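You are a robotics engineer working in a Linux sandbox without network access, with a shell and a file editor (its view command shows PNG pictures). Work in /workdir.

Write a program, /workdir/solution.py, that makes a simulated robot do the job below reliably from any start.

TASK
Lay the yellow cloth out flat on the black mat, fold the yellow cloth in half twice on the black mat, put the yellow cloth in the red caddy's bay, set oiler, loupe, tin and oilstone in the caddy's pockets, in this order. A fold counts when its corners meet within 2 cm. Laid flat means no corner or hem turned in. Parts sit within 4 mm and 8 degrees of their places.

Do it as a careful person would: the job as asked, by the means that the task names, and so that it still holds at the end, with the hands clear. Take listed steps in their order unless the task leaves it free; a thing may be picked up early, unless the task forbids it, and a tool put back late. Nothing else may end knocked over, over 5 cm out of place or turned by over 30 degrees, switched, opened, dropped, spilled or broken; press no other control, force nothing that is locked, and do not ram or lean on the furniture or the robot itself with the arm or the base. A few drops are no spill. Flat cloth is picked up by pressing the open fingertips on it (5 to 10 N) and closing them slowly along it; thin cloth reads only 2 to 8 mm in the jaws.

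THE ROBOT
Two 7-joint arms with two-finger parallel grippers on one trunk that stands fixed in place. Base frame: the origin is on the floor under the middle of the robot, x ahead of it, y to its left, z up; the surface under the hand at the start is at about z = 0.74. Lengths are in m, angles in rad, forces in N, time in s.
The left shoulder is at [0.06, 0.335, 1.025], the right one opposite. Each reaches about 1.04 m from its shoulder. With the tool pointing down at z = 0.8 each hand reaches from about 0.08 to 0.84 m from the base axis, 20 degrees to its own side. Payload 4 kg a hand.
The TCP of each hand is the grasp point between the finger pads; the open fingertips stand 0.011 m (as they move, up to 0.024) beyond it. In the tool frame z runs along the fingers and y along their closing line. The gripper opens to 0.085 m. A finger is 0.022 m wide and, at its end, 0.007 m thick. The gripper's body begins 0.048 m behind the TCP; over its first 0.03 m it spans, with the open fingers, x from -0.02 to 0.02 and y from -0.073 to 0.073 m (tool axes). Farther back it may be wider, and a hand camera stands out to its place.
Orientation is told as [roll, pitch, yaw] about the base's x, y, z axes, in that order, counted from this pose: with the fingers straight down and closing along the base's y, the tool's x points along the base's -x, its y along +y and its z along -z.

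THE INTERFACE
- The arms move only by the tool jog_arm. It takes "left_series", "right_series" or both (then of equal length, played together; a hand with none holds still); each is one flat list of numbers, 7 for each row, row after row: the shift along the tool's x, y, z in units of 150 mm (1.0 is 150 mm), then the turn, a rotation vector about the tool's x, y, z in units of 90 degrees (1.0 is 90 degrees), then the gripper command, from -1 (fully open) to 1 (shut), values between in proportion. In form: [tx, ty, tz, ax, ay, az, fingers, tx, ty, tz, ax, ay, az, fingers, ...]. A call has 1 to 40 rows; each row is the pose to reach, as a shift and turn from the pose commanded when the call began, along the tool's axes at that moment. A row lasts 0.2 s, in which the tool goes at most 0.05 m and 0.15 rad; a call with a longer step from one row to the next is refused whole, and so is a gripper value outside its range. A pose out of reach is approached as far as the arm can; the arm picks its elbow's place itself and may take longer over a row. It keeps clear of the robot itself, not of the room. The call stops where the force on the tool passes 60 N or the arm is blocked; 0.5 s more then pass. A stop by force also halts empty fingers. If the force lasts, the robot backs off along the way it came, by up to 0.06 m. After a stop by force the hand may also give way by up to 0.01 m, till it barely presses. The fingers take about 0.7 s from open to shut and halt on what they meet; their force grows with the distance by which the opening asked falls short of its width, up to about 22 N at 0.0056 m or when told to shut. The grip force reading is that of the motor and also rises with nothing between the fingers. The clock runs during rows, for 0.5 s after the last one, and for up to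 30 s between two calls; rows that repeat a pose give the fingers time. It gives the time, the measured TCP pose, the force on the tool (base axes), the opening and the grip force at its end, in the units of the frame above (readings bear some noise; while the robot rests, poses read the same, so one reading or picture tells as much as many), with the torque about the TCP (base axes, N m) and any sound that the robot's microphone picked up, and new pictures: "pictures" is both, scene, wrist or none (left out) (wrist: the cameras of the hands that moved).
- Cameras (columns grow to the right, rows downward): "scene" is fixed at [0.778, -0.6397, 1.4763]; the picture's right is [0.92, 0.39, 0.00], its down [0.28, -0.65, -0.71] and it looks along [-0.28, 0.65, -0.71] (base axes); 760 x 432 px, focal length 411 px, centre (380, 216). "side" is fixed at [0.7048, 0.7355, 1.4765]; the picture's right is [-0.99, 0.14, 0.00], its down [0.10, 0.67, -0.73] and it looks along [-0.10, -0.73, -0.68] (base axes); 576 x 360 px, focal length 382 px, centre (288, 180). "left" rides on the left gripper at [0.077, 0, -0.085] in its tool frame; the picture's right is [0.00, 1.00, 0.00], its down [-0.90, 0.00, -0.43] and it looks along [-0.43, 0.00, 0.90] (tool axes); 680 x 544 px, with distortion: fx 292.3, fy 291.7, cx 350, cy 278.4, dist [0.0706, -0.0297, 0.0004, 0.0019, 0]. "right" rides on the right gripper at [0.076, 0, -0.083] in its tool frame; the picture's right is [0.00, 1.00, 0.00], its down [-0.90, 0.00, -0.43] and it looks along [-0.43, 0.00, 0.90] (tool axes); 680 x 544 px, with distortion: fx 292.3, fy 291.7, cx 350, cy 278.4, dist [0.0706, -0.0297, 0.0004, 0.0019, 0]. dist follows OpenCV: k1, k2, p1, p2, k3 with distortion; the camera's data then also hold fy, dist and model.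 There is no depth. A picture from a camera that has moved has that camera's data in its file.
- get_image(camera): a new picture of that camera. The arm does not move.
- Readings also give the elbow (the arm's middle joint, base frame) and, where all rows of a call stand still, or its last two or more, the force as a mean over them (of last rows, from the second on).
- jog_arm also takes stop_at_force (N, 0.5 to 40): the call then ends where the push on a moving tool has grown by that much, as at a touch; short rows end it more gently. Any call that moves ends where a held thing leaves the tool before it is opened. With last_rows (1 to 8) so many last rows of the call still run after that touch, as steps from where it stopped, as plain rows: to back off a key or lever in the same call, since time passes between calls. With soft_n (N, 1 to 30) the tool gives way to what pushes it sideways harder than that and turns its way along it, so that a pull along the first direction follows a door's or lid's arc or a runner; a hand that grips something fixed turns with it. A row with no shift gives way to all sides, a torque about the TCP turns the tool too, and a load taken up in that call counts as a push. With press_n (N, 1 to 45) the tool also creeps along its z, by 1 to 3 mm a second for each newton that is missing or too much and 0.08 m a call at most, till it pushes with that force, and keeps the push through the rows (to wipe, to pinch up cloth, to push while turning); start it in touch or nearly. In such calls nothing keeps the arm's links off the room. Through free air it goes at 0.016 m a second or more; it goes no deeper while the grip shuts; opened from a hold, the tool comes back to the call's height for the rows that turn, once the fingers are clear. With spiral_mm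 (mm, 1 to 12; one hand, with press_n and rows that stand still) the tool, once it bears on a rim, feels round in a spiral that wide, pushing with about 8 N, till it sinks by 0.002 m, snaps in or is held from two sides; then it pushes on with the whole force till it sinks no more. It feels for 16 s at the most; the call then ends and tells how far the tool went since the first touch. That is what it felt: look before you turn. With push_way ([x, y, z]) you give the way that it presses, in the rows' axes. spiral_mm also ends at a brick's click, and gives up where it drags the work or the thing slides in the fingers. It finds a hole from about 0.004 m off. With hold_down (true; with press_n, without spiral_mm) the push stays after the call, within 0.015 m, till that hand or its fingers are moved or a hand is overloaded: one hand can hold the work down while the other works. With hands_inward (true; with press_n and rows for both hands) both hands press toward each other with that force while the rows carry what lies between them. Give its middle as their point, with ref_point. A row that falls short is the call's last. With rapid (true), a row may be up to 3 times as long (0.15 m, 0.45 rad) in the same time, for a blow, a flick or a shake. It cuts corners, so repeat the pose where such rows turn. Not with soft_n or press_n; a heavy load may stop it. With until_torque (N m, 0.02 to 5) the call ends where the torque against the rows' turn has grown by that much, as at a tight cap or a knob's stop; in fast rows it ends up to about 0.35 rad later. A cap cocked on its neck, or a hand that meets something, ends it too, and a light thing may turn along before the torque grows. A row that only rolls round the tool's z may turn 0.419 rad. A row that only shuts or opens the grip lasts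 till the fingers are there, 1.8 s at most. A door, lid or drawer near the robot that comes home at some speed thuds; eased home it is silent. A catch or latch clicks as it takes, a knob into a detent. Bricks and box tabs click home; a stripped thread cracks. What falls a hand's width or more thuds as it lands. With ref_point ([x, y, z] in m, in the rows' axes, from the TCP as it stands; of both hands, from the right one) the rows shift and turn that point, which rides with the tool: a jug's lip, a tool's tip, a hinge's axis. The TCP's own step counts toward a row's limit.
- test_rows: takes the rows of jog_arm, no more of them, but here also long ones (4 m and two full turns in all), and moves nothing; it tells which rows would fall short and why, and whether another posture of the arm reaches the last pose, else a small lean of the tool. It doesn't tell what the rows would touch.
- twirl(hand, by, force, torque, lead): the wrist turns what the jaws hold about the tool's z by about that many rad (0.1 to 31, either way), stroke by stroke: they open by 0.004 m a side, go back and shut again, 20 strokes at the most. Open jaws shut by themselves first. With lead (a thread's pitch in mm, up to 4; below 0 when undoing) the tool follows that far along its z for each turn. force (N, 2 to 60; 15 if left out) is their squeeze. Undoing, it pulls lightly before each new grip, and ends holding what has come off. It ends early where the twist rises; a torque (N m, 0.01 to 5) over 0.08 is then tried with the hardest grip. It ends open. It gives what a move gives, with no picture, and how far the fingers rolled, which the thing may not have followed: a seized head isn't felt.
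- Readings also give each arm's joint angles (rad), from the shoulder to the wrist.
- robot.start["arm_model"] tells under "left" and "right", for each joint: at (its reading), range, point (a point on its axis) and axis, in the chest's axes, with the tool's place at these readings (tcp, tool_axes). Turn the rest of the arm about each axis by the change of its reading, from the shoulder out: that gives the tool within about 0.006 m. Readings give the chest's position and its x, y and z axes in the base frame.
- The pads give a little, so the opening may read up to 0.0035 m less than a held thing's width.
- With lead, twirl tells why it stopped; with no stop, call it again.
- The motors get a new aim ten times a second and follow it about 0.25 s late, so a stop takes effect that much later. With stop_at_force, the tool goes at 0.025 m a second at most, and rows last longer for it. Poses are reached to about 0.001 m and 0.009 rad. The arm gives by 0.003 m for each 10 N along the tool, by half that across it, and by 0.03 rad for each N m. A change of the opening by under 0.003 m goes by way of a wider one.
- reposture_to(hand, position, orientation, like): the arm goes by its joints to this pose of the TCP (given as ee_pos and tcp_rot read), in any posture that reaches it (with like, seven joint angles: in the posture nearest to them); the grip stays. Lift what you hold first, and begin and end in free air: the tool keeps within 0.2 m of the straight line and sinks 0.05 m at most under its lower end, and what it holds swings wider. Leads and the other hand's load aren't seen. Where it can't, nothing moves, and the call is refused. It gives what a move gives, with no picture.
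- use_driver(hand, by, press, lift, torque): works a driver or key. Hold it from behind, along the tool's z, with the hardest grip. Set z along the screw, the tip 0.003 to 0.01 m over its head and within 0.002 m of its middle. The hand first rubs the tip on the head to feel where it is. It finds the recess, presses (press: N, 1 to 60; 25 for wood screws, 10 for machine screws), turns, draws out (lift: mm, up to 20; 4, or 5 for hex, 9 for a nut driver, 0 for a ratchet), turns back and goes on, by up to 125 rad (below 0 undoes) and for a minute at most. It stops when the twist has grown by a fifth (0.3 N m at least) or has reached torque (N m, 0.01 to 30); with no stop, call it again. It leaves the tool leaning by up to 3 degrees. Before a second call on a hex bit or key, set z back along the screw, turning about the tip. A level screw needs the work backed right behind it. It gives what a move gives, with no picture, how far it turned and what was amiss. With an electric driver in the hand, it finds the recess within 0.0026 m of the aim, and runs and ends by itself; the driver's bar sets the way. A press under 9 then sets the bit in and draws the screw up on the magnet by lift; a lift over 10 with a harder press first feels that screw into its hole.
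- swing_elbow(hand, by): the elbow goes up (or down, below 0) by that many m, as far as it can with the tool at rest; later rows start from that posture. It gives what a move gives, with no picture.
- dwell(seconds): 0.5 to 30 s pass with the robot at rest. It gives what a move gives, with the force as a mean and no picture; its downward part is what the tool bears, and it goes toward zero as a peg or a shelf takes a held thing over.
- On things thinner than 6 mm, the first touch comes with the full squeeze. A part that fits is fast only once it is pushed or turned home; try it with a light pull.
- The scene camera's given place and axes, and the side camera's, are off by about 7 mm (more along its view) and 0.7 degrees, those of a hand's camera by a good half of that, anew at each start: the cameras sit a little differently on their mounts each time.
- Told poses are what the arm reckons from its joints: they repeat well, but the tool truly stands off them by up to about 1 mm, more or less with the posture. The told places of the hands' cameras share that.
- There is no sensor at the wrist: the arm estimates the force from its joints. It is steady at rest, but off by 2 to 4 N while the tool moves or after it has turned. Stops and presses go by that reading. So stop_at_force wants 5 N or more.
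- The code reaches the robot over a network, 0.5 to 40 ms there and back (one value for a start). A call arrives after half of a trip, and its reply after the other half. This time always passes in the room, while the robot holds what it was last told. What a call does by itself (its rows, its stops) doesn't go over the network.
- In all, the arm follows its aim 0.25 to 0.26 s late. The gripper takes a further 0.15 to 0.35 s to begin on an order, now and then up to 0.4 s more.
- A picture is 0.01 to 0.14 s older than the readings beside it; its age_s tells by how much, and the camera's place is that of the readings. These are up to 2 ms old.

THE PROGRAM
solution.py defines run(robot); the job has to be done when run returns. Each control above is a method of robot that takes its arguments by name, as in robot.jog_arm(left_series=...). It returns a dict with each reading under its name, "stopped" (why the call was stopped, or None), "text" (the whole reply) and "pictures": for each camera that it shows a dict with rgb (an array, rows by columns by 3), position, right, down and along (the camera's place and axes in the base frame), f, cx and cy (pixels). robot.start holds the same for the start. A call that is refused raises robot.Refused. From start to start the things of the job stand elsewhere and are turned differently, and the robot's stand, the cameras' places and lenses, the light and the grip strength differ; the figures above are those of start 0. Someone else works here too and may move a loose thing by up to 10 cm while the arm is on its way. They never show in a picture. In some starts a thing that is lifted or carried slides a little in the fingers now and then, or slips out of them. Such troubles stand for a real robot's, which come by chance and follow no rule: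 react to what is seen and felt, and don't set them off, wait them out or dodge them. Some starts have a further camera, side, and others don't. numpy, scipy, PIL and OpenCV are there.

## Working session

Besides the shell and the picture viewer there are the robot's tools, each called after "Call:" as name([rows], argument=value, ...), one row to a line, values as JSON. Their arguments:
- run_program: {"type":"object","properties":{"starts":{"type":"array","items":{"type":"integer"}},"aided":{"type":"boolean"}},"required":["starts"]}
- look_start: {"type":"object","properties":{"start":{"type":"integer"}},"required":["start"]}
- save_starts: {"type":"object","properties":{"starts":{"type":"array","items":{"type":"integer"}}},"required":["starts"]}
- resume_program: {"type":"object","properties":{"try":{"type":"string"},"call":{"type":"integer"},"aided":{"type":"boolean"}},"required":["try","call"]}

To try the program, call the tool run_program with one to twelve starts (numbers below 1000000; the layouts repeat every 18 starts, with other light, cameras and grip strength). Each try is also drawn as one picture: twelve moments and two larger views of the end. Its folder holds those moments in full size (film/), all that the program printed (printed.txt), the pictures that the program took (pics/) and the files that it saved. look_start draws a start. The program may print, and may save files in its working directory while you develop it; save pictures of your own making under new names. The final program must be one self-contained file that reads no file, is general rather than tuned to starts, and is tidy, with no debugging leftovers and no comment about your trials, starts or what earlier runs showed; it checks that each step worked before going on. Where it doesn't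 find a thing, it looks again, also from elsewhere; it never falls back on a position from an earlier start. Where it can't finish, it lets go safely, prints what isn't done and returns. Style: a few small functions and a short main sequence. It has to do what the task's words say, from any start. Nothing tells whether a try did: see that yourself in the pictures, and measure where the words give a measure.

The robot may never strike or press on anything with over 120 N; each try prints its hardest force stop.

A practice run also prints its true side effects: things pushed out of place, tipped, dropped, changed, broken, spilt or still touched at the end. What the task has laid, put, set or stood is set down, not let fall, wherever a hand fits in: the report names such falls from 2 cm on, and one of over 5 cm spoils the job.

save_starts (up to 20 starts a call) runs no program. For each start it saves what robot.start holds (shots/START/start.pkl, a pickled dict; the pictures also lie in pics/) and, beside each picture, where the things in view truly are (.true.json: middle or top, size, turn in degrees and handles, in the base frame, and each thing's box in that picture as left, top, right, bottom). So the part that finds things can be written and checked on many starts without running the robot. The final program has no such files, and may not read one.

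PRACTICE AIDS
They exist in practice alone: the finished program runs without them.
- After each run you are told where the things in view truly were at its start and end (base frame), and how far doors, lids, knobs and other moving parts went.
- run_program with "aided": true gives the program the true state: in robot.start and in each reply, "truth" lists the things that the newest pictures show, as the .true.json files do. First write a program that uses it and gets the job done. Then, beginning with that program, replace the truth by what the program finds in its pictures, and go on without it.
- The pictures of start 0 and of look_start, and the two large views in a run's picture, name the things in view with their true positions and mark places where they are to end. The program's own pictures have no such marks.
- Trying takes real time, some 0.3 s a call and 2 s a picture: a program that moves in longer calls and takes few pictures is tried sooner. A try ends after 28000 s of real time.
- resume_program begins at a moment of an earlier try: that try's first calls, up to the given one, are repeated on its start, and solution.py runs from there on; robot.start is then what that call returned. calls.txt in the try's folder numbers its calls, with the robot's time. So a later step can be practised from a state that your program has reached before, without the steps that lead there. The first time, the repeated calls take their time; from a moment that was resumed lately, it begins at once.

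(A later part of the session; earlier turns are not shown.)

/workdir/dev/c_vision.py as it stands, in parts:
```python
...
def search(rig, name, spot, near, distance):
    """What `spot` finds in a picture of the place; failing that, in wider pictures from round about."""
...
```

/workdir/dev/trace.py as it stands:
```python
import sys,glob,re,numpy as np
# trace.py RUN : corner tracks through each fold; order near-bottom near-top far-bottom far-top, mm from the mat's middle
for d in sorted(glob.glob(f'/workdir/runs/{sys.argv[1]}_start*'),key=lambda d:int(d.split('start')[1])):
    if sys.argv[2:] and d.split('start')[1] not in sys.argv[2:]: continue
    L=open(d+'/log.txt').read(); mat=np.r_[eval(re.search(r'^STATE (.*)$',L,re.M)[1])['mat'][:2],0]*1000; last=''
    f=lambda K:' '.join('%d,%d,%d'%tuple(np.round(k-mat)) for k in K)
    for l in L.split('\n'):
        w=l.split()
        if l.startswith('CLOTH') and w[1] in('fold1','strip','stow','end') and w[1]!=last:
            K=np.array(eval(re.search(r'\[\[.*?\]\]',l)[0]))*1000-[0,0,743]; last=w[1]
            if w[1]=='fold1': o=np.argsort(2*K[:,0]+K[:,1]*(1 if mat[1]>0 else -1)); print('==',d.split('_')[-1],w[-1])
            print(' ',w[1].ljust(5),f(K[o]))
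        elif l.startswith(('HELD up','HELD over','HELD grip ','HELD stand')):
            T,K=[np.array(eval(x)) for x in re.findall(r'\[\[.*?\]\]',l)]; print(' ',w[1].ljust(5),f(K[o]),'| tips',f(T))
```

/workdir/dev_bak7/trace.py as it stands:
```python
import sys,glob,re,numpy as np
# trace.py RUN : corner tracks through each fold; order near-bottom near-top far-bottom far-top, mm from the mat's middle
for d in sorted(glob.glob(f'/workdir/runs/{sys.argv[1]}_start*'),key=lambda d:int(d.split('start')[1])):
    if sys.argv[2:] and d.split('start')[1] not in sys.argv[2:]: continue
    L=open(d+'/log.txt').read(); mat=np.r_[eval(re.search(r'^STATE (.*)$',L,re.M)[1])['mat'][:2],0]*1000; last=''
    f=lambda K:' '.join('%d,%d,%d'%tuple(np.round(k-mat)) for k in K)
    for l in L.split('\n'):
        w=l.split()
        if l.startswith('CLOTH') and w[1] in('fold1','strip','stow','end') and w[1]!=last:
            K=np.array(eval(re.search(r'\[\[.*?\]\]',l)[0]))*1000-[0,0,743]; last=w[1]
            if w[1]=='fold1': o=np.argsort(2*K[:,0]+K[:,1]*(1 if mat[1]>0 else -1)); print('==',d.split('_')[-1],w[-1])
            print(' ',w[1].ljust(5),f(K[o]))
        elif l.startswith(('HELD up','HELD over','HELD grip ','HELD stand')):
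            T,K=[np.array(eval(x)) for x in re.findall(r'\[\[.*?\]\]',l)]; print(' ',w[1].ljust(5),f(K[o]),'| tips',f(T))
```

Call:
run_program(starts=[0,2,3,4,5,6,8,9,11,14,15,16], aided=true)

```text
start 0: the program ran to its end; ended at 566 s after 254 calls; force stops 0; side effects: none; picture: runs/102_start0/film.png
truly, at the start (base frame, m): yellow cloth middle [0.372, -0.053, 0.759], its own corners [[0.306, -0.125, 0.741], [0.327, -0.022, 0.741], [0.391, 0.084, 0.741], [0.299, -0.117, 0.743]], 28% lying open; black mat top [0.72, 0.195, 0.743], turned -90.0 degrees; red caddy's bay top [0.782, -0.16, 0.744], turned -90.0 degrees; black loupe middle [0.501, -0.154, 0.76], turned -86.0 degrees; small oiler middle [0.541, -0.287, 0.799], turned -167.0 degrees; marking blue tin middle [0.41, -0.278, 0.756], turned -1.0 degrees; orange oilstone middle [0.432, -0.073, 0.752], turned -144.0 degrees; blue lead middle [0.612, -0.425, 0.746]; blue plug middle [0.732, -0.383, 0.751], turned -90.0 degrees; red caddy middle [0.75, -0.16, 0.755], turned -90.0 degrees; blue plug middle [0.732, -0.467, 0.751], turned -90.0 degrees; yellow lead middle [0.612, -0.575, 0.746]; yellow plug middle [0.732, -0.533, 0.751], turned -90.0 degrees
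truly, at the end (base frame, m): yellow cloth middle [0.783, -0.16, 0.749], its own corners [[0.704, -0.105, 0.76], [0.722, -0.091, 0.745], [0.721, -0.088, 0.749], [0.723, -0.09, 0.756]], 27% lying open; black mat top [0.72, 0.195, 0.743], turned -90.0 degrees; red caddy's bay top [0.782, -0.16, 0.744], turned -90.0 degrees; black loupe middle [0.501, -0.154, 0.76], turned -86.0 degrees; small oiler middle [0.541, -0.287, 0.799], turned -167.0 degrees; marking blue tin middle [0.41, -0.278, 0.756], turned -1.0 degrees; orange oilstone middle [0.432, -0.073, 0.752], turned -144.0 degrees; red caddy middle [0.75, -0.16, 0.755], turned -90.0 degrees; blue plug middle [0.732, -0.383, 0.751], turned -90.0 degrees; blue lead middle [0.612, -0.425, 0.746]
truly, parts that move: door lever turns from 0 (shut) to 40 (open) degrees: -0 at the start, -0 to -0 on the way, -0 at the end

start 2: the program ran to its end; ended at 150 s after 64 calls; force stops 0; side effects: wiper is still touched; picture: runs/102_start2/film.png
truly, at the start (base frame, m): yellow cloth middle [0.334, -0.142, 0.759], its own corners [[0.244, -0.186, 0.741], [0.286, -0.104, 0.741], [0.374, -0.102, 0.798], [0.284, -0.217, 0.747]], 23% lying open; black mat top [0.67, 0.145, 0.743], turned -90.0 degrees; red caddy's bay top [0.732, -0.21, 0.744], turned -90.0 degrees; black loupe middle [0.393, -0.063, 0.76], turned 61.0 degrees; small oiler middle [0.48, -0.301, 0.799], turned 100.0 degrees; marking blue tin middle [0.507, -0.151, 0.756], turned 82.0 degrees; orange oilstone middle [0.417, -0.225, 0.752], turned -25.0 degrees; red caddy middle [0.7, -0.21, 0.755], turned -90.0 degrees; blue lead middle [0.562, -0.475, 0.746]; blue plug middle [0.682, -0.433, 0.751], turned -90.0 degrees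; blue plug middle [0.682, -0.517, 0.751], turned -90.0 degrees
truly, at the end (base frame, m): yellow cloth middle [0.448, -0.396, 0.84], its own corners [[0.504, -0.467, 0.771], [0.39, -0.272, 0.741], [0.475, -0.417, 0.775], [0.441, -0.415, 1.043]], 23% lying open; black mat top [0.67, 0.145, 0.743], turned -90.0 degrees; red caddy's bay top [0.732, -0.21, 0.744], turned -90.0 degrees; black loupe middle [0.393, -0.063, 0.76], turned 61.0 degrees; small oiler middle [0.48, -0.301, 0.799], turned 100.0 degrees; marking blue tin middle [0.507, -0.151, 0.756], turned 82.0 degrees; orange oilstone middle [0.417, -0.225, 0.752], turned -25.0 degrees; blue lead middle [0.562, -0.475, 0.746]; blue plug middle [0.682, -0.433, 0.751], turned -90.0 degrees; blue plug middle [0.682, -0.517, 0.751], turned -90.0 degrees; red caddy middle [0.7, -0.21, 0.755], turned -90.0 degrees; yellow lead middle [0.562, -0.625, 0.746]; yellow plug middle [0.682, -0.583, 0.751], turned -90.0 degrees
truly, parts that move: door lever turns from 0 (shut) to 40 (open) degrees: -0 at the start, -0 to -0 on the way, -0 at the end

start 3: the program ran to its end; ended at 541 s after 244 calls; force stops 0; side effects: none; picture: runs/102_start3/film.png
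truly, at the start (base frame, m): yellow cloth middle [0.337, -0.179, 0.756], its own corners [[0.263, -0.23, 0.741], [0.301, -0.14, 0.741], [0.37, -0.068, 0.761], [0.303, -0.265, 0.741]], 25% lying open; black mat top [0.72, 0.095, 0.743], turned -90.0 degrees; red caddy's bay top [0.782, -0.26, 0.744], turned -90.0 degrees; black loupe middle [0.528, -0.195, 0.76], turned -29.0 degrees; small oiler middle [0.474, -0.399, 0.799], turned 82.0 degrees; marking blue tin middle [0.449, -0.262, 0.756], turned -29.0 degrees; orange oilstone middle [0.459, -0.115, 0.752], turned -27.0 degrees; red caddy middle [0.75, -0.26, 0.755], turned -90.0 degrees
truly, at the end (base frame, m): yellow cloth middle [0.78, -0.262, 0.748], its own corners [[0.715, -0.201, 0.764], [0.715, -0.197, 0.745], [0.709, -0.194, 0.753], [0.715, -0.196, 0.757]], 26% lying open; black mat top [0.72, 0.095, 0.743], turned -90.0 degrees; red caddy's bay top [0.782, -0.26, 0.744], turned -90.0 degrees; black loupe middle [0.649, -0.211, 0.764], turned 34.0 degrees; small oiler middle [0.649, -0.167, 0.803], turned 91.0 degrees; marking blue tin middle [0.65, -0.261, 0.76], turned -1.0 degrees; orange oilstone middle [0.65, -0.338, 0.756], turned 89.0 degrees; red caddy middle [0.75, -0.26, 0.755], turned -90.0 degrees; blue lead middle [0.612, -0.525, 0.746]; blue plug middle [0.732, -0.483, 0.751], turned -90.0 degrees; blue plug middle [0.732, -0.567, 0.751], turned -90.0 degrees; yellow plug middle [0.732, -0.633, 0.751], turned -90.0 degrees; yellow lead middle [0.612, -0.675, 0.746]; yellow plug middle [0.732, -0.717, 0.751], turned -90.0 degrees
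truly, parts that move: door lever turns from 0 (shut) to 40 (open) degrees: -0 at the start, -0 to -0 on the way, -0 at the end

start 4: the program ran to its end; ended at 640 s after 259 calls; force stops 0; side effects: none; picture: runs/102_start4/film.png
truly, at the start (base frame, m): yellow cloth middle [0.44, -0.102, 0.763], its own corners [[0.375, -0.172, 0.746], [0.403, -0.075, 0.741], [0.476, -0.055, 0.747], [0.424, -0.202, 0.749]], 20% lying open; black mat top [0.72, 0.195, 0.743], turned -90.0 degrees; red caddy's bay top [0.782, -0.16, 0.744], turned -90.0 degrees; black loupe middle [0.497, -0.034, 0.76], turned -74.0 degrees; small oiler middle [0.387, -0.301, 0.799], turned -36.0 degrees; marking blue tin middle [0.549, -0.114, 0.756], turned 63.0 degrees; orange oilstone middle [0.384, -0.004, 0.752], turned -59.0 degrees; red caddy middle [0.75, -0.16, 0.755], turned -90.0 degrees; blue lead middle [0.612, -0.425, 0.746]; blue plug middle [0.732, -0.383, 0.751], turned -90.0 degrees
truly, at the end (base frame, m): yellow cloth middle [0.668, 0.167, 0.745], its own corners [[0.802, 0.014, 0.75], [0.541, 0.038, 0.761], [0.537, 0.321, 0.747], [0.806, 0.309, 0.756]], 98% lying open; black mat top [0.72, 0.195, 0.743], turned -90.0 degrees; red caddy's bay top [0.782, -0.16, 0.744], turned -90.0 degrees; black loupe middle [0.497, -0.034, 0.76], turned -74.0 degrees; small oiler middle [0.387, -0.301, 0.799], turned -36.0 degrees; marking blue tin middle [0.549, -0.114, 0.756], turned 63.0 degrees; orange oilstone middle [0.384, -0.004, 0.752], turned -59.0 degrees; red caddy middle [0.75, -0.16, 0.755], turned -90.0 degrees; blue lead middle [0.612, -0.425, 0.746]; blue plug middle [0.732, -0.383, 0.751], turned -90.0 degrees

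start 5: the program ran to its end; ended at 462 s after 179 calls; force stops 0; side effects: none; picture: runs/102_start5/film.png
truly, at the start (base frame, m): yellow cloth middle [0.45, -0.132, 0.758], its own corners [[0.361, -0.167, 0.741], [0.409, -0.091, 0.741], [0.519, -0.039, 0.743], [0.396, -0.17, 0.742]], 24% lying open; black mat top [0.72, 0.195, 0.743], turned -90.0 degrees; red caddy's bay top [0.782, -0.16, 0.744], turned -90.0 degrees; black loupe middle [0.476, -0.024, 0.76], turned 109.0 degrees; small oiler middle [0.556, -0.087, 0.799], turned 7.0 degrees; marking blue tin middle [0.432, -0.285, 0.756], turned 38.0 degrees; orange oilstone middle [0.699, -0.329, 0.752], turned -23.0 degrees; red caddy middle [0.75, -0.16, 0.755], turned -90.0 degrees; blue lead middle [0.612, -0.425, 0.746]; blue plug middle [0.732, -0.383, 0.751], turned -90.0 degrees; blue plug middle [0.732, -0.467, 0.751], turned -90.0 degrees
truly, at the end (base frame, m): yellow cloth middle [0.783, -0.157, 0.749], its own corners [[0.733, -0.091, 0.757], [0.725, -0.094, 0.758], [0.703, -0.097, 0.76], [0.715, -0.102, 0.751]], 28% lying open; black mat top [0.72, 0.195, 0.743], turned -90.0 degrees; red caddy's bay top [0.782, -0.16, 0.744], turned -90.0 degrees; black loupe middle [0.476, -0.024, 0.76], turned 109.0 degrees; small oiler middle [0.556, -0.087, 0.799], turned 7.0 degrees; marking blue tin middle [0.432, -0.285, 0.756], turned 38.0 degrees; orange oilstone middle [0.699, -0.329, 0.752], turned -23.0 degrees; red caddy middle [0.75, -0.16, 0.755], turned -90.0 degrees; blue plug middle [0.732, -0.383, 0.751], turned -90.0 degrees; blue lead middle [0.612, -0.425, 0.746]
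truly, parts that move: door lever turns from 0 (shut) to 40 (open) degrees: -0 at the start, -0 to -0 on the way, -0 at the end

start 6: the program ran to its end; ended at 425 s after 166 calls; force stops 0; side effects: none; picture: runs/102_start6/film.png
truly, at the start (base frame, m): yellow cloth middle [0.417, -0.085, 0.758], its own corners [[0.355, -0.151, 0.741], [0.395, -0.045, 0.741], [0.444, -0.044, 0.78], [0.365, -0.158, 0.743]], 23% lying open; black mat top [0.72, 0.245, 0.743], turned -90.0 degrees; red caddy's bay top [0.782, -0.11, 0.744], turned -90.0 degrees; black loupe middle [0.451, 0.103, 0.76], turned -88.0 degrees; small oiler middle [0.48, -0.075, 0.799], turned 11.0 degrees; marking blue tin middle [0.571, -0.212, 0.756], turned -98.0 degrees; orange oilstone middle [0.567, -0.019, 0.752], turned -36.0 degrees; blue lead middle [0.612, -0.375, 0.746]; red caddy middle [0.75, -0.11, 0.755], turned -90.0 degrees; blue plug middle [0.732, -0.333, 0.751], turned -90.0 degrees; yellow lead middle [0.612, -0.525, 0.746]; yellow plug middle [0.732, -0.483, 0.751], turned -90.0 degrees
truly, at the end (base frame, m): yellow cloth middle [0.74, 0.166, 0.749], its own corners [[0.801, 0.237, 0.75], [0.81, 0.225, 0.761], [0.796, 0.233, 0.761], [0.798, 0.236, 0.744]], 25% lying open; black mat top [0.72, 0.245, 0.743], turned -90.0 degrees; red caddy's bay top [0.782, -0.11, 0.744], turned -90.0 degrees; black loupe middle [0.451, 0.103, 0.76], turned -88.0 degrees; small oiler middle [0.48, -0.075, 0.799], turned 11.0 degrees; marking blue tin middle [0.571, -0.212, 0.756], turned -98.0 degrees; orange oilstone middle [0.567, -0.019, 0.752], turned -36.0 degrees; blue lead middle [0.612, -0.375, 0.746]; red caddy middle [0.75, -0.11, 0.755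], turned -90.0 degrees; blue plug middle [0.732, -0.333, 0.751], turned -90.0 degrees; blue plug middle [0.732, -0.417, 0.751], turned -90.0 degrees; yellow lead middle [0.612, -0.525, 0.746]
truly, parts that move: door lever turns from 0 (shut) to 40 (open) degrees: -0 at the start, -0 to -0 on the way, -0 at the end

start 8: the program ran to its end; ended at 577 s after 244 calls; force stops 0; side effects: none; picture: runs/102_start8/film.png
truly, at the start (base frame, m): yellow cloth middle [0.43, -0.202, 0.757], its own corners [[0.357, -0.255, 0.74], [0.36, -0.185, 0.741], [0.487, -0.177, 0.741], [0.448, -0.279, 0.756]], 28% lying open; black mat top [0.67, 0.045, 0.743], turned -90.0 degrees; red caddy's bay top [0.732, -0.31, 0.744], turned -90.0 degrees; black loupe middle [0.504, -0.301, 0.76], turned -127.0 degrees; small oiler middle [0.506, -0.379, 0.799], turned 106.0 degrees; marking blue tin middle [0.339, -0.17, 0.757], turned -19.0 degrees; orange oilstone middle [0.347, -0.284, 0.753], turned 60.0 degrees; red caddy middle [0.7, -0.31, 0.755], turned -90.0 degrees; blue lead middle [0.562, -0.575, 0.746]
truly, at the end (base frame, m): yellow cloth middle [0.699, 0.084, 0.749], its own corners [[0.766, 0.161, 0.744], [0.758, 0.154, 0.756], [0.76, 0.147, 0.75], [0.777, 0.133, 0.747]], 27% lying open; black mat top [0.67, 0.045, 0.743], turned -90.0 degrees; red caddy's bay top [0.732, -0.31, 0.744], turned -90.0 degrees; black loupe middle [0.504, -0.301, 0.76], turned -127.0 degrees; small oiler middle [0.506, -0.379, 0.799], turned 106.0 degrees; marking blue tin middle [0.341, -0.167, 0.756], turned -8.0 degrees; orange oilstone middle [0.347, -0.284, 0.752], turned 60.0 degrees; red caddy middle [0.7, -0.31, 0.755], turned -90.0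 degrees; blue lead middle [0.562, -0.575, 0.746]; blue plug middle [0.682, -0.533, 0.751], turned -90.0 degrees
truly, parts that move: door lever turns from 0 (shut) to 40 (open) degrees: -0 at the start, -0 to -0 on the way, -0 at the end

start 9: the program ran to its end; ended at 509 s after 189 calls; force stops 0; side effects: none; picture: runs/102_start9/film.png
truly, at the start (base frame, m): yellow cloth middle [0.379, -0.13, 0.755], its own corners [[0.304, -0.185, 0.741], [0.339, -0.092, 0.741], [0.421, -0.088, 0.771], [0.358, -0.227, 0.743]], 24% lying open; black mat top [0.72, 0.095, 0.743], turned -90.0 degrees; red caddy's bay top [0.782, -0.26, 0.744], turned -90.0 degrees; black loupe middle [0.479, 0.055, 0.76], turned -4.0 degrees; small oiler middle [0.398, -0.283, 0.799], turned 116.0 degrees; marking blue tin middle [0.54, -0.157, 0.756], turned 31.0 degrees; orange oilstone middle [0.525, -0.259, 0.752], turned 44.0 degrees; blue lead middle [0.612, -0.525, 0.746]; blue plug middle [0.732, -0.483, 0.751], turned -90.0 degrees; red caddy middle [0.75, -0.26, 0.755], turned -90.0 degrees; blue plug middle [0.732, -0.567, 0.751], turned -90.0 degrees; yellow plug middle [0.732, -0.633, 0.751], turned -90.0 degrees; yellow lead middle [0.612, -0.675, 0.746]; yellow plug middle [0.732, -0.717, 0.751], turned -90.0 degrees
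truly, at the end (base frame, m): yellow cloth middle [0.761, 0.131, 0.749], its own corners [[0.841, 0.185, 0.755], [0.823, 0.191, 0.754], [0.829, 0.191, 0.744], [0.829, 0.196, 0.748]], 27% lying open; black mat top [0.72, 0.095, 0.743], turned -90.0 degrees; red caddy's bay top [0.782, -0.26, 0.744], turned -90.0 degrees; black loupe middle [0.479, 0.055, 0.76], turned -4.0 degrees; small oiler middle [0.398, -0.283, 0.799], turned 116.0 degrees; marking blue tin middle [0.54, -0.157, 0.756], turned 31.0 degrees; orange oilstone middle [0.525, -0.259, 0.752], turned 44.0 degrees; red caddy middle [0.75, -0.26, 0.755], turned -90.0 degrees; blue lead middle [0.612, -0.525, 0.746]; blue plug middle [0.732, -0.483, 0.751], turned -90.0 degrees
truly, parts that move: door lever turns from 0 (shut) to 40 (open) degrees: -0 at the start, -0 to -0 on the way, -0 at the end

start 11: the program ran to its end; ended at 648 s after 269 calls; force stops 0; side effects: wiper is still touched; picture: runs/102_start11/film.png
truly, at the start (base frame, m): yellow cloth middle [0.393, -0.125, 0.758], its own corners [[0.315, -0.175, 0.741], [0.37, -0.07, 0.741], [0.437, -0.071, 0.75], [0.369, -0.164, 0.742]], 23% lying open; black mat top [0.72, 0.195, 0.743], turned -90.0 degrees; red caddy's bay top [0.782, -0.16, 0.744], turned -90.0 degrees; black loupe middle [0.536, -0.071, 0.76], turned -142.0 degrees; small oiler middle [0.52, -0.268, 0.799], turned 79.0 degrees; marking blue tin middle [0.63, -0.327, 0.756], turned -1.0 degrees; orange oilstone middle [0.556, -0.188, 0.752], turned 179.0 degrees; blue lead middle [0.612, -0.425, 0.746]; red caddy middle [0.75, -0.16, 0.755], turned -90.0 degrees; blue plug middle [0.732, -0.383, 0.751], turned -90.0 degrees
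truly, at the end (base frame, m): yellow cloth middle [0.688, 0.196, 0.753], its own corners [[0.835, 0.326, 0.762], [0.671, 0.18, 0.744], [0.534, 0.072, 0.751], [0.692, 0.255, 0.744]], 40% lying open; black mat top [0.72, 0.195, 0.743], turned -90.0 degrees; red caddy's bay top [0.782, -0.16, 0.744], turned -90.0 degrees; black loupe middle [0.536, -0.071, 0.76], turned -142.0 degrees; small oiler middle [0.52, -0.268, 0.799], turned 79.0 degrees; marking blue tin middle [0.63, -0.327, 0.756], turned -1.0 degrees; orange oilstone middle [0.556, -0.188, 0.752], turned 179.0 degrees; red caddy middle [0.75, -0.16, 0.755], turned -90.0 degrees
truly, parts that move: door lever turns from 0 (shut) to 40 (open) degrees: -0 at the start, -0 to -0 on the way, -0 at the end

start 14: the program ran to its end; ended at 641 s after 266 calls; force stops 0; side effects: wiper is still touched; picture: runs/102_start14/film.png
truly, at the start (base frame, m): yellow cloth middle [0.397, -0.173, 0.759], its own corners [[0.308, -0.206, 0.741], [0.352, -0.119, 0.744], [0.445, -0.121, 0.744], [0.361, -0.208, 0.742]], 23% lying open; black mat top [0.72, 0.095, 0.743], turned -90.0 degrees; red caddy's bay top [0.782, -0.26, 0.744], turned -90.0 degrees; black loupe middle [0.442, -0.276, 0.76], turned 171.0 degrees; small oiler middle [0.568, -0.306, 0.799], turned 81.0 degrees; marking blue tin middle [0.44, -0.363, 0.756], turned -64.0 degrees; orange oilstone middle [0.524, -0.23, 0.752], turned -129.0 degrees
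truly, at the end (base frame, m): yellow cloth middle [0.7, 0.106, 0.758], its own corners [[0.72, 0.159, 0.744], [0.827, 0.221, 0.749], [0.678, 0.067, 0.744], [0.535, 0.021, 0.757]], 34% lying open; black mat top [0.72, 0.095, 0.743], turned -90.0 degrees; red caddy's bay top [0.782, -0.26, 0.744], turned -90.0 degrees; black loupe middle [0.442, -0.276, 0.76], turned 171.0 degrees; small oiler middle [0.568, -0.306, 0.799], turned 81.0 degrees; marking blue tin middle [0.44, -0.363, 0.756], turned -64.0 degrees; orange oilstone middle [0.524, -0.23, 0.752], turned -129.0 degrees; blue lead middle [0.612, -0.525, 0.746]; yellow lead middle [0.612, -0.675, 0.746]; blue plug middle [0.732, -0.483, 0.751], turned -90.0 degrees; blue plug middle [0.732, -0.567, 0.751], turned -90.0 degrees; yellow plug middle [0.732, -0.633, 0.751], turned -90.0 degrees; red caddy middle [0.75, -0.26, 0.755], turned -90.0 degrees
truly, parts that move: door lever turns from 0 (shut) to 40 (open) degrees: -0 at the start, -0 to -0 on the way, -0 at the end

start 15: the program ran to its end; ended at 641 s after 290 calls; force stops 0; side effects: none; picture: runs/102_start15/film.png
truly, at the start (base frame, m): yellow cloth middle [0.35, -0.057, 0.756], its own corners [[0.268, -0.088, 0.741], [0.335, -0.007, 0.741], [0.388, -0.027, 0.777], [0.31, -0.157, 0.742]], 25% lying open; black mat top [0.67, 0.195, 0.743], turned -90.0 degrees; red caddy's bay top [0.732, -0.16, 0.744], turned -90.0 degrees; black loupe middle [0.272, -0.116, 0.76], turned 148.0 degrees; small oiler middle [0.511, -0.274, 0.799], turned -48.0 degrees; marking blue tin middle [0.49, -0.125, 0.756], turned -164.0 degrees; orange oilstone middle [0.419, -0.019, 0.752], turned -60.0 degrees; red caddy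 middle [0.7, -0.16, 0.755], turned -90.0 degrees; blue lead middle [0.562, -0.425, 0.746]; blue plug middle [0.682, -0.383, 0.751], turned -90.0 degrees; blue plug middle [0.682, -0.467, 0.751], turned -90.0 degrees
truly, at the end (base frame, m): yellow cloth middle [0.612, 0.176, 0.746], its own corners [[0.488, 0.021, 0.744], [0.682, 0.062, 0.752], [0.662, 0.321, 0.748], [0.485, 0.316, 0.744]], 82% lying open; black mat top [0.67, 0.195, 0.743], turned -90.0 degrees; red caddy's bay top [0.732, -0.16, 0.744], turned -90.0 degrees; black loupe middle [0.271, -0.116, 0.76], turned 148.0 degrees; small oiler middle [0.511, -0.274, 0.799], turned -48.0 degrees; marking blue tin middle [0.49, -0.125, 0.756], turned -164.0 degrees; orange oilstone middle [0.419, -0.019, 0.752], turned -60.0 degrees; red caddy middle [0.7, -0.16, 0.755], turned -90.0 degrees
truly, parts that move: door lever turns from 0 (shut) to 40 (open) degrees: -0 at the start, -0 to -0 on the way, -0 at the end

start 16: the program ran to its end; ended at 573 s after 224 calls; force stops 0; side effects: none; picture: runs/102_start16/film.png
truly, at the start (base frame, m): yellow cloth middle [0.395, -0.125, 0.76], its own corners [[0.307, -0.175, 0.741], [0.362, -0.078, 0.741], [0.443, -0.043, 0.792], [0.338, -0.154, 0.742]], 24% lying open; black mat top [0.72, 0.195, 0.743], turned -90.0 degrees; red caddy's bay top [0.782, -0.16, 0.744], turned -90.0 degrees; black loupe middle [0.515, -0.321, 0.76], turned -103.0 degrees; small oiler middle [0.483, -0.163, 0.799], turned -166.0 degrees; marking blue tin middle [0.451, -0.048, 0.756], turned 23.0 degrees; orange oilstone middle [0.55, -0.078, 0.752], turned -78.0 degrees
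truly, at the end (base frame, m): yellow cloth middle [0.663, 0.117, 0.76], its own corners [[0.724, 0.153, 0.747], [0.741, 0.141, 0.754], [0.612, 0.17, 0.756], [0.61, 0.165, 0.744]], 19% lying open; black mat top [0.72, 0.195, 0.743], turned -90.0 degrees; red caddy's bay top [0.782, -0.16, 0.744], turned -90.0 degrees; black loupe middle [0.515, -0.321, 0.76], turned -103.0 degrees; small oiler middle [0.483, -0.163, 0.799], turned -166.0 degrees; marking blue tin middle [0.451, -0.048, 0.756], turned 23.0 degrees; orange oilstone middle [0.55, -0.078, 0.752], turned -78.0 degrees; red caddy middle [0.75, -0.16, 0.755], turned -90.0 degrees
truly, parts that move: door lever turns from 0 (shut) to 40 (open) degrees: -0 at the start, -0 to -0 on the way, -0 at the end
```

```bash
cd /workdir; python3 dev/sum.py 102; cat > dev/nips.py <<'E'
import sys,glob,re,numpy as np
# nips.py RUN : corner height/radial shortfall at each nip; order near-bottom near-top far-bottom far-top
for d in sorted(glob.glob(f'/workdir/runs/{sys.argv[1]}_start*'),key=lambda d:int(d.split('start')[1])):
    out=[]
    for l in open(d+'/log.txt'):
        w=l.split()
        if l.startswith('CLOTH') and w[1] in('nip','fold1'):
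            K=np.array(eval(re.search(r'\[\[.*?\]\]',l)[0]))*1000-[0,0,743]; K=K[np.argsort(2*K[:,0]+K[:,1])]
            out.append(' '.join('%d'%round(z) for z in K[:,2])+' /%d,%d'%tuple(round(405-np.linalg.norm((K[i]-K[3-i])[:2])) for i in(0,1))+(f' -({w[2]},{w[3][3:]})->' if w[1]=='nip' else ' ||'))
    print(d.split('_')[-1],*out)
E
python3 dev/nips.py 102
```

```text
start0 o28 f45 miss#46 h65 d79 d83 d82 h84 d82 d85 d85 h87 X h83 d84 d95 n100 n98 n100 n99 fold199@471 strip<24> stow<159/160> end<24/27>@565 @565
start2 o23 h40 ~ X h41 X o19 @150
start3 o25 f43 h46 d84 d95 n99 n98 n98 n99 fold199@290 strip<24> UNWIND stow<20/23> end<9/19>@408 p oile p loup p tin p oils @540
start4 o20 h40 X f41 f35 o43 f40 f46 f35 f33 o36 f36 h44 X h44 h67 d76 d81 i96 h97 d85 d90 d96 TimeoutError: cap @640
start5 o24 f41 h42 h59 d82 d100 d97 n99 n96 n96 n98 fold199@346 strip<24> UNWIND stow<23/24> end<31/31>@461 @461
start6 o23 f34 h53 h68 h71 d75 d99 n100 n98 n100 n100 fold1100@339 strip<15> UNWIND end<16/24>@425 @425
start8 o28 h34 f41 h64 d82 d95 i97 i97 h97 d93 d98 i98 i98 h98 d92 d100 d100 n100 n100 n100 n99 fold1100@495 strip<21> UNWIND end<30/30>@576 @576
start9 o24 o31 f38 h44 h65 h63 h68 d75 d97 n98 n100 n100 n99 fold199@431 strip<5> end<19/19>@509 @509
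start11 o23 f35 f33 f30 o31 f50 h49 d79 d85 i98 i98 h98 d89 d95 d97 i99 i99 h99 X h97 miss#210 d75 d89 i98 i98 o97 f41 TimeoutError: cap @648
start14 o23 f30 h45 d73 d91 i98 h98 d88 d98 i98 i98 h98 d92 d98 d98 i99 h99 ~ X o97 f41 h48 f45 h48 o45 TimeoutError: cap @640
start15 o25 f30 h61 d79 d90 i99 h99 d74 d87 d86 h88 d87 d91 d90 h90 X o88 h48 d82 d88 d95 i96 i99 i99 h99 X h96 d82 TimeoutError: cap @640
start16 o24 h34 X f34 miss#55 h30 h75 miss#79 d74 d75 o76 h43 h41 X h40 miss#142 d86 d97 n99 n98 n99 n98 fold198@518 strip<16> GIVEUP @573
start0 16 5 8 9 /17,0 -(1,21)-> 16 5 1 7 /12,0 -(-1,21)-> 8 4 1 6 /7,1 -(1,14)-> 8 4 1 4 /5,2 -(-1,14)-> 8 1 1 4 /7,1 ||
start2
start3 9 1 15 1 /2,11 -(1,175)-> 8 1 14 1 /3,12 -(-1,175)-> 4 1 14 1 /1,11 -(1,07)-> 6 1 1 1 /2,10 -(-1,07)-> 5 1 1 1 /4,10 ||
start4
start5 6 4 9 11 /8,11 -(1,21)-> 4 4 6 11 /16,17 -(-1,21)-> 2 3 6 11 /14,15 -(1,14)-> 2 3 6 12 /12,14 -(-1,14)-> 0 3 7 11 /10,14 ||
start6 10 1 9 1 /4,15 -(1,175)-> 9 1 9 1 /4,5 -(-1,175)-> 5 1 10 1 /4,4 -(1,07)-> 5 1 5 1 /8,5 -(-1,07)-> 7 1 5 1 /11,5 ||
start8 10 11 5 4 /13,4 -(1,175)-> 10 11 5 3 /14,5 -(-1,175)-> 7 8 5 3 /4,5 -(1,07)-> 7 9 3 1 /8,7 -(-1,07)-> 6 6 3 1 /5,7 ||
start9 13 4 2 11 /14,1 -(1,21)-> 13 4 3 8 /11,5 -(-1,21)-> 7 3 3 8 /3,5 -(1,14)-> 8 3 3 2 /4,6 -(-1,14)-> 6 3 3 2 /3,7 ||
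start11
start14
start15
start16 4 6 5 12 /22,1 -(1,175)-> 3 6 1 2 /28,8 -(-1,175)-> 1 4 1 3 /15,7 -(1,07)-> 1 4 1 2 /21,8 -(-1,07)-> 1 4 1 3 /18,8 ||
```

```bash
cd /workdir; python3 dev/trace.py 102; tail -32 runs/102_start2/log.txt | cut -c1-330
```

```text
== start0 #216
  fold1 -184,-171,8 -179,122,1 87,-182,1 95,113,4
  up    -171,33,41 -193,120,32 73,77,20 77,99,22 | tips 86,103,154 -165,109,155
  strip -174,11,1 -192,27,1 77,29,1 83,29,4
  over  -39,-72,18 58,27,18 76,29,1 82,29,5 | tips 58,10,13 60,-97,18
  stow  -42,-71,17 73,27,17 76,29,1 82,29,4
  end   -15,-299,17 4,-284,13 3,-285,2 2,-282,6
== start3 #119
  fold1 -162,-189,5 -170,104,1 106,-178,1 102,113,1
  up    -190,176,34 -186,197,26 78,196,26 88,204,20 | tips 91,193,153 -165,187,154
  strip -195,94,1 -186,116,1 79,108,8 91,116,13
  over  68,97,22 69,105,15 80,110,1 86,116,4 | tips 68,94,11 68,-18,17
  stow  81,97,20 81,107,15 80,110,1 86,116,10
  end   -4,-296,21 -4,-291,14 -4,-292,2 -10,-289,10
== start5 #138
  fold1 -119,-237,0 -145,58,3 145,-204,7 125,74,11
  up    -192,87,23 -191,105,37 74,103,22 81,132,33 | tips 87,115,154 -165,94,156
  strip -197,23,1 -190,10,5 71,31,7 85,12,14
  over  59,36,24 60,18,22 70,31,6 82,13,15 | tips 59,19,13 70,-94,17
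  stow  74,35,20 75,20,13 69,32,7 82,13,14
  end   -17,-293,17 5,-290,15 -5,-298,8 13,-287,14
== start6 #142
  fold1 -168,-175,7 -173,115,1 101,-176,5 99,115,1
  up    -193,47,29 -195,82,28 79,63,24 78,87,20 | tips 87,82,153 -166,79,155
  strip -195,-6,1 -189,8,1 82,-8,1 85,-1,8
  over  62,-9,23 62,-8,24 78,-5,1 80,1,2 | tips 62,-19,14 60,-132,16
  end   75,-10,18 89,-18,18 77,-7,1 80,-6,7
== start8 #220
  fold1 -186,-170,6 -176,121,6 86,-179,3 92,117,1
  up    -177,216,24 -172,215,29 84,157,9 84,168,34 | tips 90,189,152 -166,192,153
  strip -179,122,7 -167,122,9 98,116,1 104,96,4
  over  75,111,19 75,106,13 95,118,1 104,96,4 | tips 74,98,12 74,-18,15
  end   87,111,13 89,104,7 95,118,1 106,90,4
== start9 #166
  fold1 -181,-156,6 -175,119,3 110,-159,3 118,113,2
  up    -184,198,33 -192,207,36 105,174,32 102,198,28 | tips 107,187,155 -165,194,154
  strip -180,114,1 -183,116,9 113,96,3 113,101,5
  over  90,96,13 89,92,24 110,97,2 110,102,6 | tips 89,80,13 88,-20,18
  end   104,97,11 122,91,12 110,97,1 110,102,5
== start16 #204
  fold1 -194,-148,1 -165,124,4 95,-176,1 114,87,3
  up    -188,113,37 -193,127,43 100,75,32 88,98,37 | tips 106,90,155 -164,121,155
  strip -171,44,4 -173,45,7 121,-6,6 108,3,11
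  #57 t=139.2 real=306  | l [0.653, 0.147, 1.112, -0.306, 0.114, -0.039] gap=0.0852 F=[1.1, 1.3, 0.6] | r [0.45, -0.234, 1.0, 0.255, 0.001, -0.004] gap=0.0852 F=[-0.4, 1.6, -1.3]
  #59 t=141.7 real=316  | r [0.449, -0.168, 1.119, 0.398, -0.003, 0.004] gap=0.0852 F=[-1.0, 1.3, -0.5] | l [0.45, 0.2, 1.001, -0.335, 0.002, -0.001] gap=0.0852 F=[0.9, 1.8, 0.8]
  #61 t=144.4 real=325  | r [0.372, -0.298, 1.118, 0.126, -0.002, -0.002] gap=0.0852 F=[0.2, 2.9, 0.1] | l [0.449, 0.066, 1.0, -0.609, -0.002, 0.001] gap=0.0852 F=[1.4, 1.5, 1.8]
FLAT? 0.416 [0.409 0.072 0.408 0.009] False
CLOTH one [[0.369, -0.444, 0.851], [0.414, -0.256, 0.741], [0.368, -0.365, 0.838], [0.36, -0.345, 1.11]] 0.19 1.11 hems [0.193, 0.118, 0.022, 0.099] spread 0.193 #62
  #63 t=148.1 real=335  | l [0.46, 0.367, 1.05, -0.004, 0.003, 0.002] gap=0.0852 F=[0.2, 0.4, -0.4]
  #64 t=150.0 real=340  | r [0.46, -0.369, 1.05, -0.002, -0.0, -0.0] gap=0.0852 F=[-0.3, 1.1, -1.6]
EXC Traceback (most recent call last):
  File "solution.py", line 1497, in run
    try: main(robot)
         ~~~~^^^^^^^
  File "solution.py", line 1534, in run
    outline = spread(bench)
  File "solution.py", line 960, in spread
    ends, history = shake_out(bench, outline, held, misses), []
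                    ~~~~~~~~~^^^^^^^^^^^^^^^^^^^^^^^^^^^^^^
  File "solution.py", line 856, in shake_out
    return trail(bench.rig, bench.mat, *poses) if pinch(bench.rig, poses) else []
                                                  ~~~~~^^^^^^^^^^^^^^^^^^
  File "solution.py", line 754, in pinch
    if touch_down(rig, poses) and any(shut_along(rig, poses) for _ in range(12)) and holding(rig, poses) == list(poses):
       ~~~~~~~~~~^^^^^^^^^^^^
  File "solution.py", line 728, in touch_down
    rig.travel({**{other(hand): aside(other(hand), p) for hand, p in poses.items()}, **raised(poses, 0.12)})
    ~~~~~~~~~~^^^^^^^^^^^^^^^^^^^^^^^^^^^^^^^^^^^^^^^^^^^^^^^^^^^^^^^^^^^^^^^^^^^^^^^^^^^^^^^^^^^^^^^^^^^^^^
  File "solution.py", line 276, in travel
    self.move(paths)
    ~~~~~~~~~^^^^^^^
  File "solution.py", line 254, in move
    raise Failure("the arms would have met")
<run_path>.Failure: the arms would have met
```

```bash
cd /workdir; cat dev/folds.py; python3 dev/folds.py 102 300 6
```

```text
import sys,glob,pickle,cv2,numpy as np
# folds.py RUN W COLS [starts] : fold pictures
w,cols=int(sys.argv[2]),int(sys.argv[3]); ims=[]
for d in sorted(glob.glob(f'/workdir/runs/{sys.argv[1]}_start*'),key=lambda d:int(d.split('start')[1])):
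    s=d.split('start')[1]; last=None
    if sys.argv[4:] and s not in sys.argv[4:]: continue
    for f in sorted(glob.glob(d+'/d*.pkl')):
        tag=pickle.load(open(f,'rb'))['tag']
        if tag in('strip','stow','end') and tag!=last:
            i=cv2.resize(cv2.imread(f[:-3]+'jpg'),(w,w),interpolation=cv2.INTER_AREA); cv2.putText(i,s,(2,14),0,0.5,(0,255,0),1); ims.append(i)
        last=tag
while len(ims)%cols: ims.append(ims[0]*0)
cv2.imwrite('/tmp/m.png',np.vstack([np.hstack(ims[i:i+cols]) for i in range(0,len(ims),cols)]))
```

View /tmp/m.png

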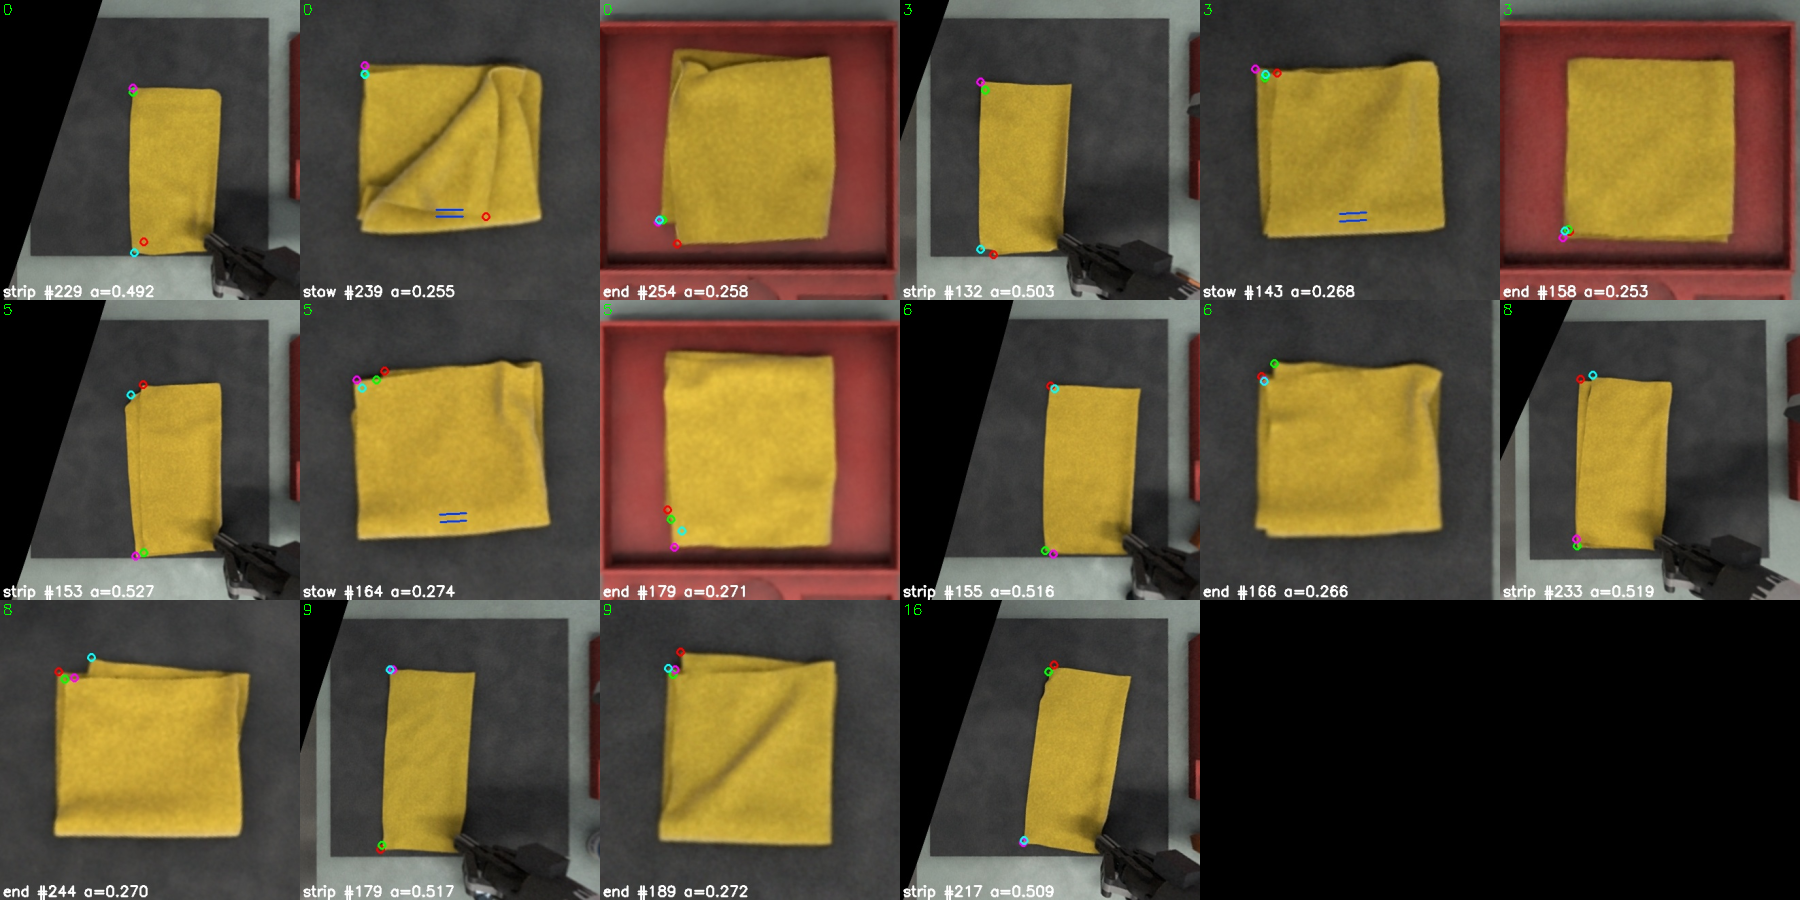

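```bash
cd /workdir; for b in dev_bak1 dev_bak2 dev_bak3 dev_bak4 dev_bak5; do echo "== $b $(stat -c %y $b/d_cloth.py 2>/dev/null| cut -c6-16)"; sed -n '/--- folding/,/--- stowing/p' $b/d_cloth.py 2>/dev/null | grep -A1 "^def " | grep -v "^--" | paste - - | cut -c1-230; done; for r in $(seq -w 040 099); do d=$(ls -d runs/${r}_* 2>/dev/null | head -1); [ -n "$d" ] && echo -n "$r:$(sed -n '/--- folding/,/--- stowing/p' $d/solution.py | grep '^def ' | head -8| md5sum | cut -c1-3) "; done
```

```text
== dev_bak1 12-23 01:46
def fold_once(rig, mat, outline, obstacles):	    """Pinch the middles of the side hems, so that the halves hang together, and lay them down."""
def fold_again(rig, mat, outline, obstacles):	    """Pinch the strip across its middle, so that its ends hang together, and lay it down."""
def stow(rig, mat, outline, bay, obstacles):	    """Take the folded cloth by its four corners together and lay it in the bay."""
== dev_bak2 12-23 01:59
def fold_once(rig, mat, outline, obstacles):	    """Pinch the middles of the side hems, so that the halves hang together, and lay them down."""
def fold_again(rig, mat, outline, obstacles):	    """Pinch the strip across its middle, so that its ends hang together, and lay it down."""
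def stow(rig, mat, outline, bay, obstacles):	    """Take the folded cloth by its four corners together and lay it in the bay."""
== dev_bak3 12-23 03:47
def arranged(wishes, obstacles):	    """Poses for both hands' (xy, z, heading, lean), leaned off that as little as reach and room allow."""
def end_pinches(corners):	    """Pinch poses at the near corners of the strip: the left hand at its crease, the right one at its hems."""
def strip_place(bench):	    """The frame where the once-folded cloth is to lie, so that both hands have room at its near end."""
def halving_stations(bench, poses):	    """The way up until the halves hang together, a quarter turn, and the way down that lays them out to the left."""
def fold_once(bench, outline):	    """Pinch the middles of the side hems, so that the halves hang together, and lay them down as a strip."""
def rolled_over(poses, way, share, places, height, gap=0.0):	    """The hands that hold the strip's end, at these places and turned over along `way` by this share."""
def far_corners(rig, way):	    """The corners at the strip's lying end, each seen from the hand on its side; None if they do not show."""
def slacken(rig, poses, way, ends):	    """Bring the hands closer until the hem between them no longer pulls; gives their places."""
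def lay_over(rig, poses, way, far):	    """Carry the lifted end of the strip over to these far corners and let go, first of the crease, then of the hems."""
def fold_again(bench, outline):	    """Lift the strip's near end, which draws the strip within reach, and lay that end on the other."""
def is_strip(mat, outline):	    """Whether the cloth lies folded once, corner on corner."""
def is_packet(outline):	    """Whether the cloth lies folded twice, corner on corner."""
def in_bay(caddy, outline):	    return np.all(np.abs(to_frame(caddy, outline) - BAY) < BAY_SIDES / 2)
def stow(bench, outline):	    """Take the folded cloth by its four corners together and draw it over the rim into the bay."""
def put_cloth_away(bench):	    """Spread, fold and stow the cloth, beginning anew whenever a step does not come out right."""
== dev_bak4 12-23 04:39
def arranged(wishes, obstacles):	    """Poses for both hands' (xy, z, heading, lean), leaned off that as little as reach and room allow."""
def end_pinches(corners):	    """Pinch poses at the near corners of the strip: the left hand at its crease, the right one at its hems."""
def strip_place(bench):	    """The frame where the once-folded cloth is to lie, so that both hands have room at its near end."""
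def halving_stations(bench, poses):	    """The way up until the halves hang together, a quarter turn, and the way down that lays them out to the left."""
def fold_once(bench, outline):	    """Pinch the middles of the side hems, so that the halves hang together, and lay them down as a strip."""
def rolled_over(poses, way, share, places, height, gap=0.0):	    """The hands that hold the strip's end, at these places and turned over along `way` by this share."""
def far_corners(rig, way):	    """The corners at the strip's lying end, each seen from the hand on its side; None if they do not show."""
def slacken(rig, poses, way, ends):	    """Bring the hands closer until the hem between them no longer pulls; gives their places."""
def lay_over(rig, poses, way, far):	    """Carry the lifted end of the strip over to these far corners and let go, first of the crease, then of the hems."""
def fold_again(bench, outline):	    """Lift the strip's near end, which draws the strip within reach, and lay that end on the other."""
def is_strip(mat, outline):	    """Whether the cloth lies folded once, corner on corner."""
def is_packet(outline):	    """Whether the cloth lies folded twice, corner on corner."""
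def in_bay(caddy, outline):	    return np.all(np.abs(to_frame(caddy, outline) - BAY) < BAY_SIDES / 2)
def stow(bench, outline):	    """Take the folded cloth by its four corners together and draw it over the rim into the bay."""
def put_cloth_away(bench):	    """Spread, fold and stow the cloth, beginning anew whenever a step does not come out right."""
== dev_bak5 12-23 07:44
def arranged(wishes, obstacles):	    """Poses for both hands' (xy, z, heading, lean), leaned off that as little as reach and room allow."""
def crease_pinches(bench, outline, fold, turn):	    """Pinch poses at the middles of the left and right edge, and how far the hands must lean apart; or None."""
def halving_stations(bench, poses, splay, fold, turn):	    """The way up until the halves hang together, and the slanting way down that lays them out."""
def halve(bench, outline, fold):	    """Pinch both ends of the crease, lift till the halves hang together, lay them down and stroke the crease flat."""
def fold_once(bench, outline):	    iron(bench, outline, -1)
def fold_again(bench, outline):	    halve(bench, outline, FOLDS[1])
def is_strip(mat, outline):	    """Whether the cloth lies folded once, corner on corner."""
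def is_packet(outline):	    """Whether the cloth lies folded twice, corner on corner."""
def in_bay(caddy, outline):	    return np.all(np.abs(to_frame(caddy, outline) - BAY) < BAY_SIDES / 2)
def stow(bench, outline):	    """Pinch the folded cloth where its two creases lie on each other, and tow it over the rim into the bay."""
def put_cloth_away(bench):	    """Spread, fold and stow the cloth, beginning anew whenever a step does not come out right."""
040:695 041:695 042:695 043:695 044:695 045:695 046:695 047:695 048:184 049:832 050:832 051:832 052:832 053:832 054:832 055:832 056:832 057:832 058:832 059:832 060:832 061:832 062:832 063:832 064:f9c 065:f9c 066:f9c 067:f9c 068:f9c 069:f9c 070:f9c 071:f9c 072:f9c 073:f9c 074:f9c 075:f9c 076:f9c 077:f9c 078:f9c 079:f9c 080:f9c 081:f9c 082:f9c 083:f9c 084:f9c 085:f9c 086:f9c 087:f9c 088:f9c 089:f9c 090:f9c 091:f9c 092:f9c 093:f9c 094:f9c 095:f9c 096:f9c 097:f9c 098:f9c 099:3bb 
```

```bash
cd /workdir; ls shots | tr '\n' ' '; ls shots/0 shots/0/pics; cat dev/off.py | head -30; python3 - <<'E'
import cv2,numpy as np,glob
ims=[cv2.resize(cv2.imread(glob.glob(f'/workdir/shots/{s}/pics/*scene.png')[0]),(608,346)) for s in (0,1,6,8,12,15)]
cv2.imwrite('/tmp/m.png',np.vstack([np.hstack(ims[:3]),np.hstack(ims[3:])]))
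E
```

```text
0 1 10 11 12 13 14 15 16 17 18 19 2 3 4 5 6 7 8 9 shots/0:
pics
start.pkl

shots/0/pics:
000_left.json
000_left.png
000_left.true.json
000_right.json
000_right.png
000_right.true.json
000_scene.json
000_scene.png
000_scene.true.json
000_side.json
000_side.png
000_side.true.json
# offline helpers
import json,glob,os,sys,re
import cv2,numpy as np
src=''.join(open('/workdir/dev/'+f).read() for f in ('a_head.py','b_motion.py','c_vision.py','d_cloth.py','e_parts.py') if os.path.exists('/workdir/dev/'+f))
exec(src)
def dbg(*a): pass
def load(f,*cam):
    d=json.load(open(f[:-4]+'.json')); d['rgb']=np.ascontiguousarray(cv2.imread(f)[...,::-1]); return View(d,*cam)
def truth0(s):
    th={}
    for f in glob.glob(f'/workdir/shots/{s%18}/pics/*.true.json'):
        for t in json.load(open(f))['things']: th[t['name']]=t
    return th
def mounts(run):
    L=open(f'/workdir/runs/{run}/log.txt').read()
    return dict(zip(HANDS,[np.array(eval(x)[:6]) for x in re.findall(r'^mount (\[.*?\])',L,re.M)]))
import pickle
def calib(run,h):
    f=f'/workdir/runs/{run}/calib_{h}.pkl'
    if not os.path.exists(f):
        fs=[x for x in sorted(glob.glob(f'/workdir/runs/{run}/pics/*_{h}.png')) if not os.path.basename(x).startswith('000')][:4]
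        t=np.r_[truth0(int(run.split('start')[1]))['black mat']['top'][:2],0]
        m,mat=fit_mount([load(x) for x in fs],t+[0.003,0.003,0])
        grey=np.median([load(x).sample(Plan(mat,0.14,MAT_Z,0.005).points) for x in fs],axis=(0,1,2))
        pickle.dump((m,mat,grey),open(f,'wb'))
    return pickle.load(open(f,'rb'))
def st(run):
    L=open(f'/workdir/runs/{run}/log.txt').read(); return eval(re.search(r'^STATE (.*)$',L,re.M)[1])
def vw(run,f):
    f=glob.glob(f'/workdir/runs/{run}/pics/{f}*.png')[0] if '/' not in f else f
```

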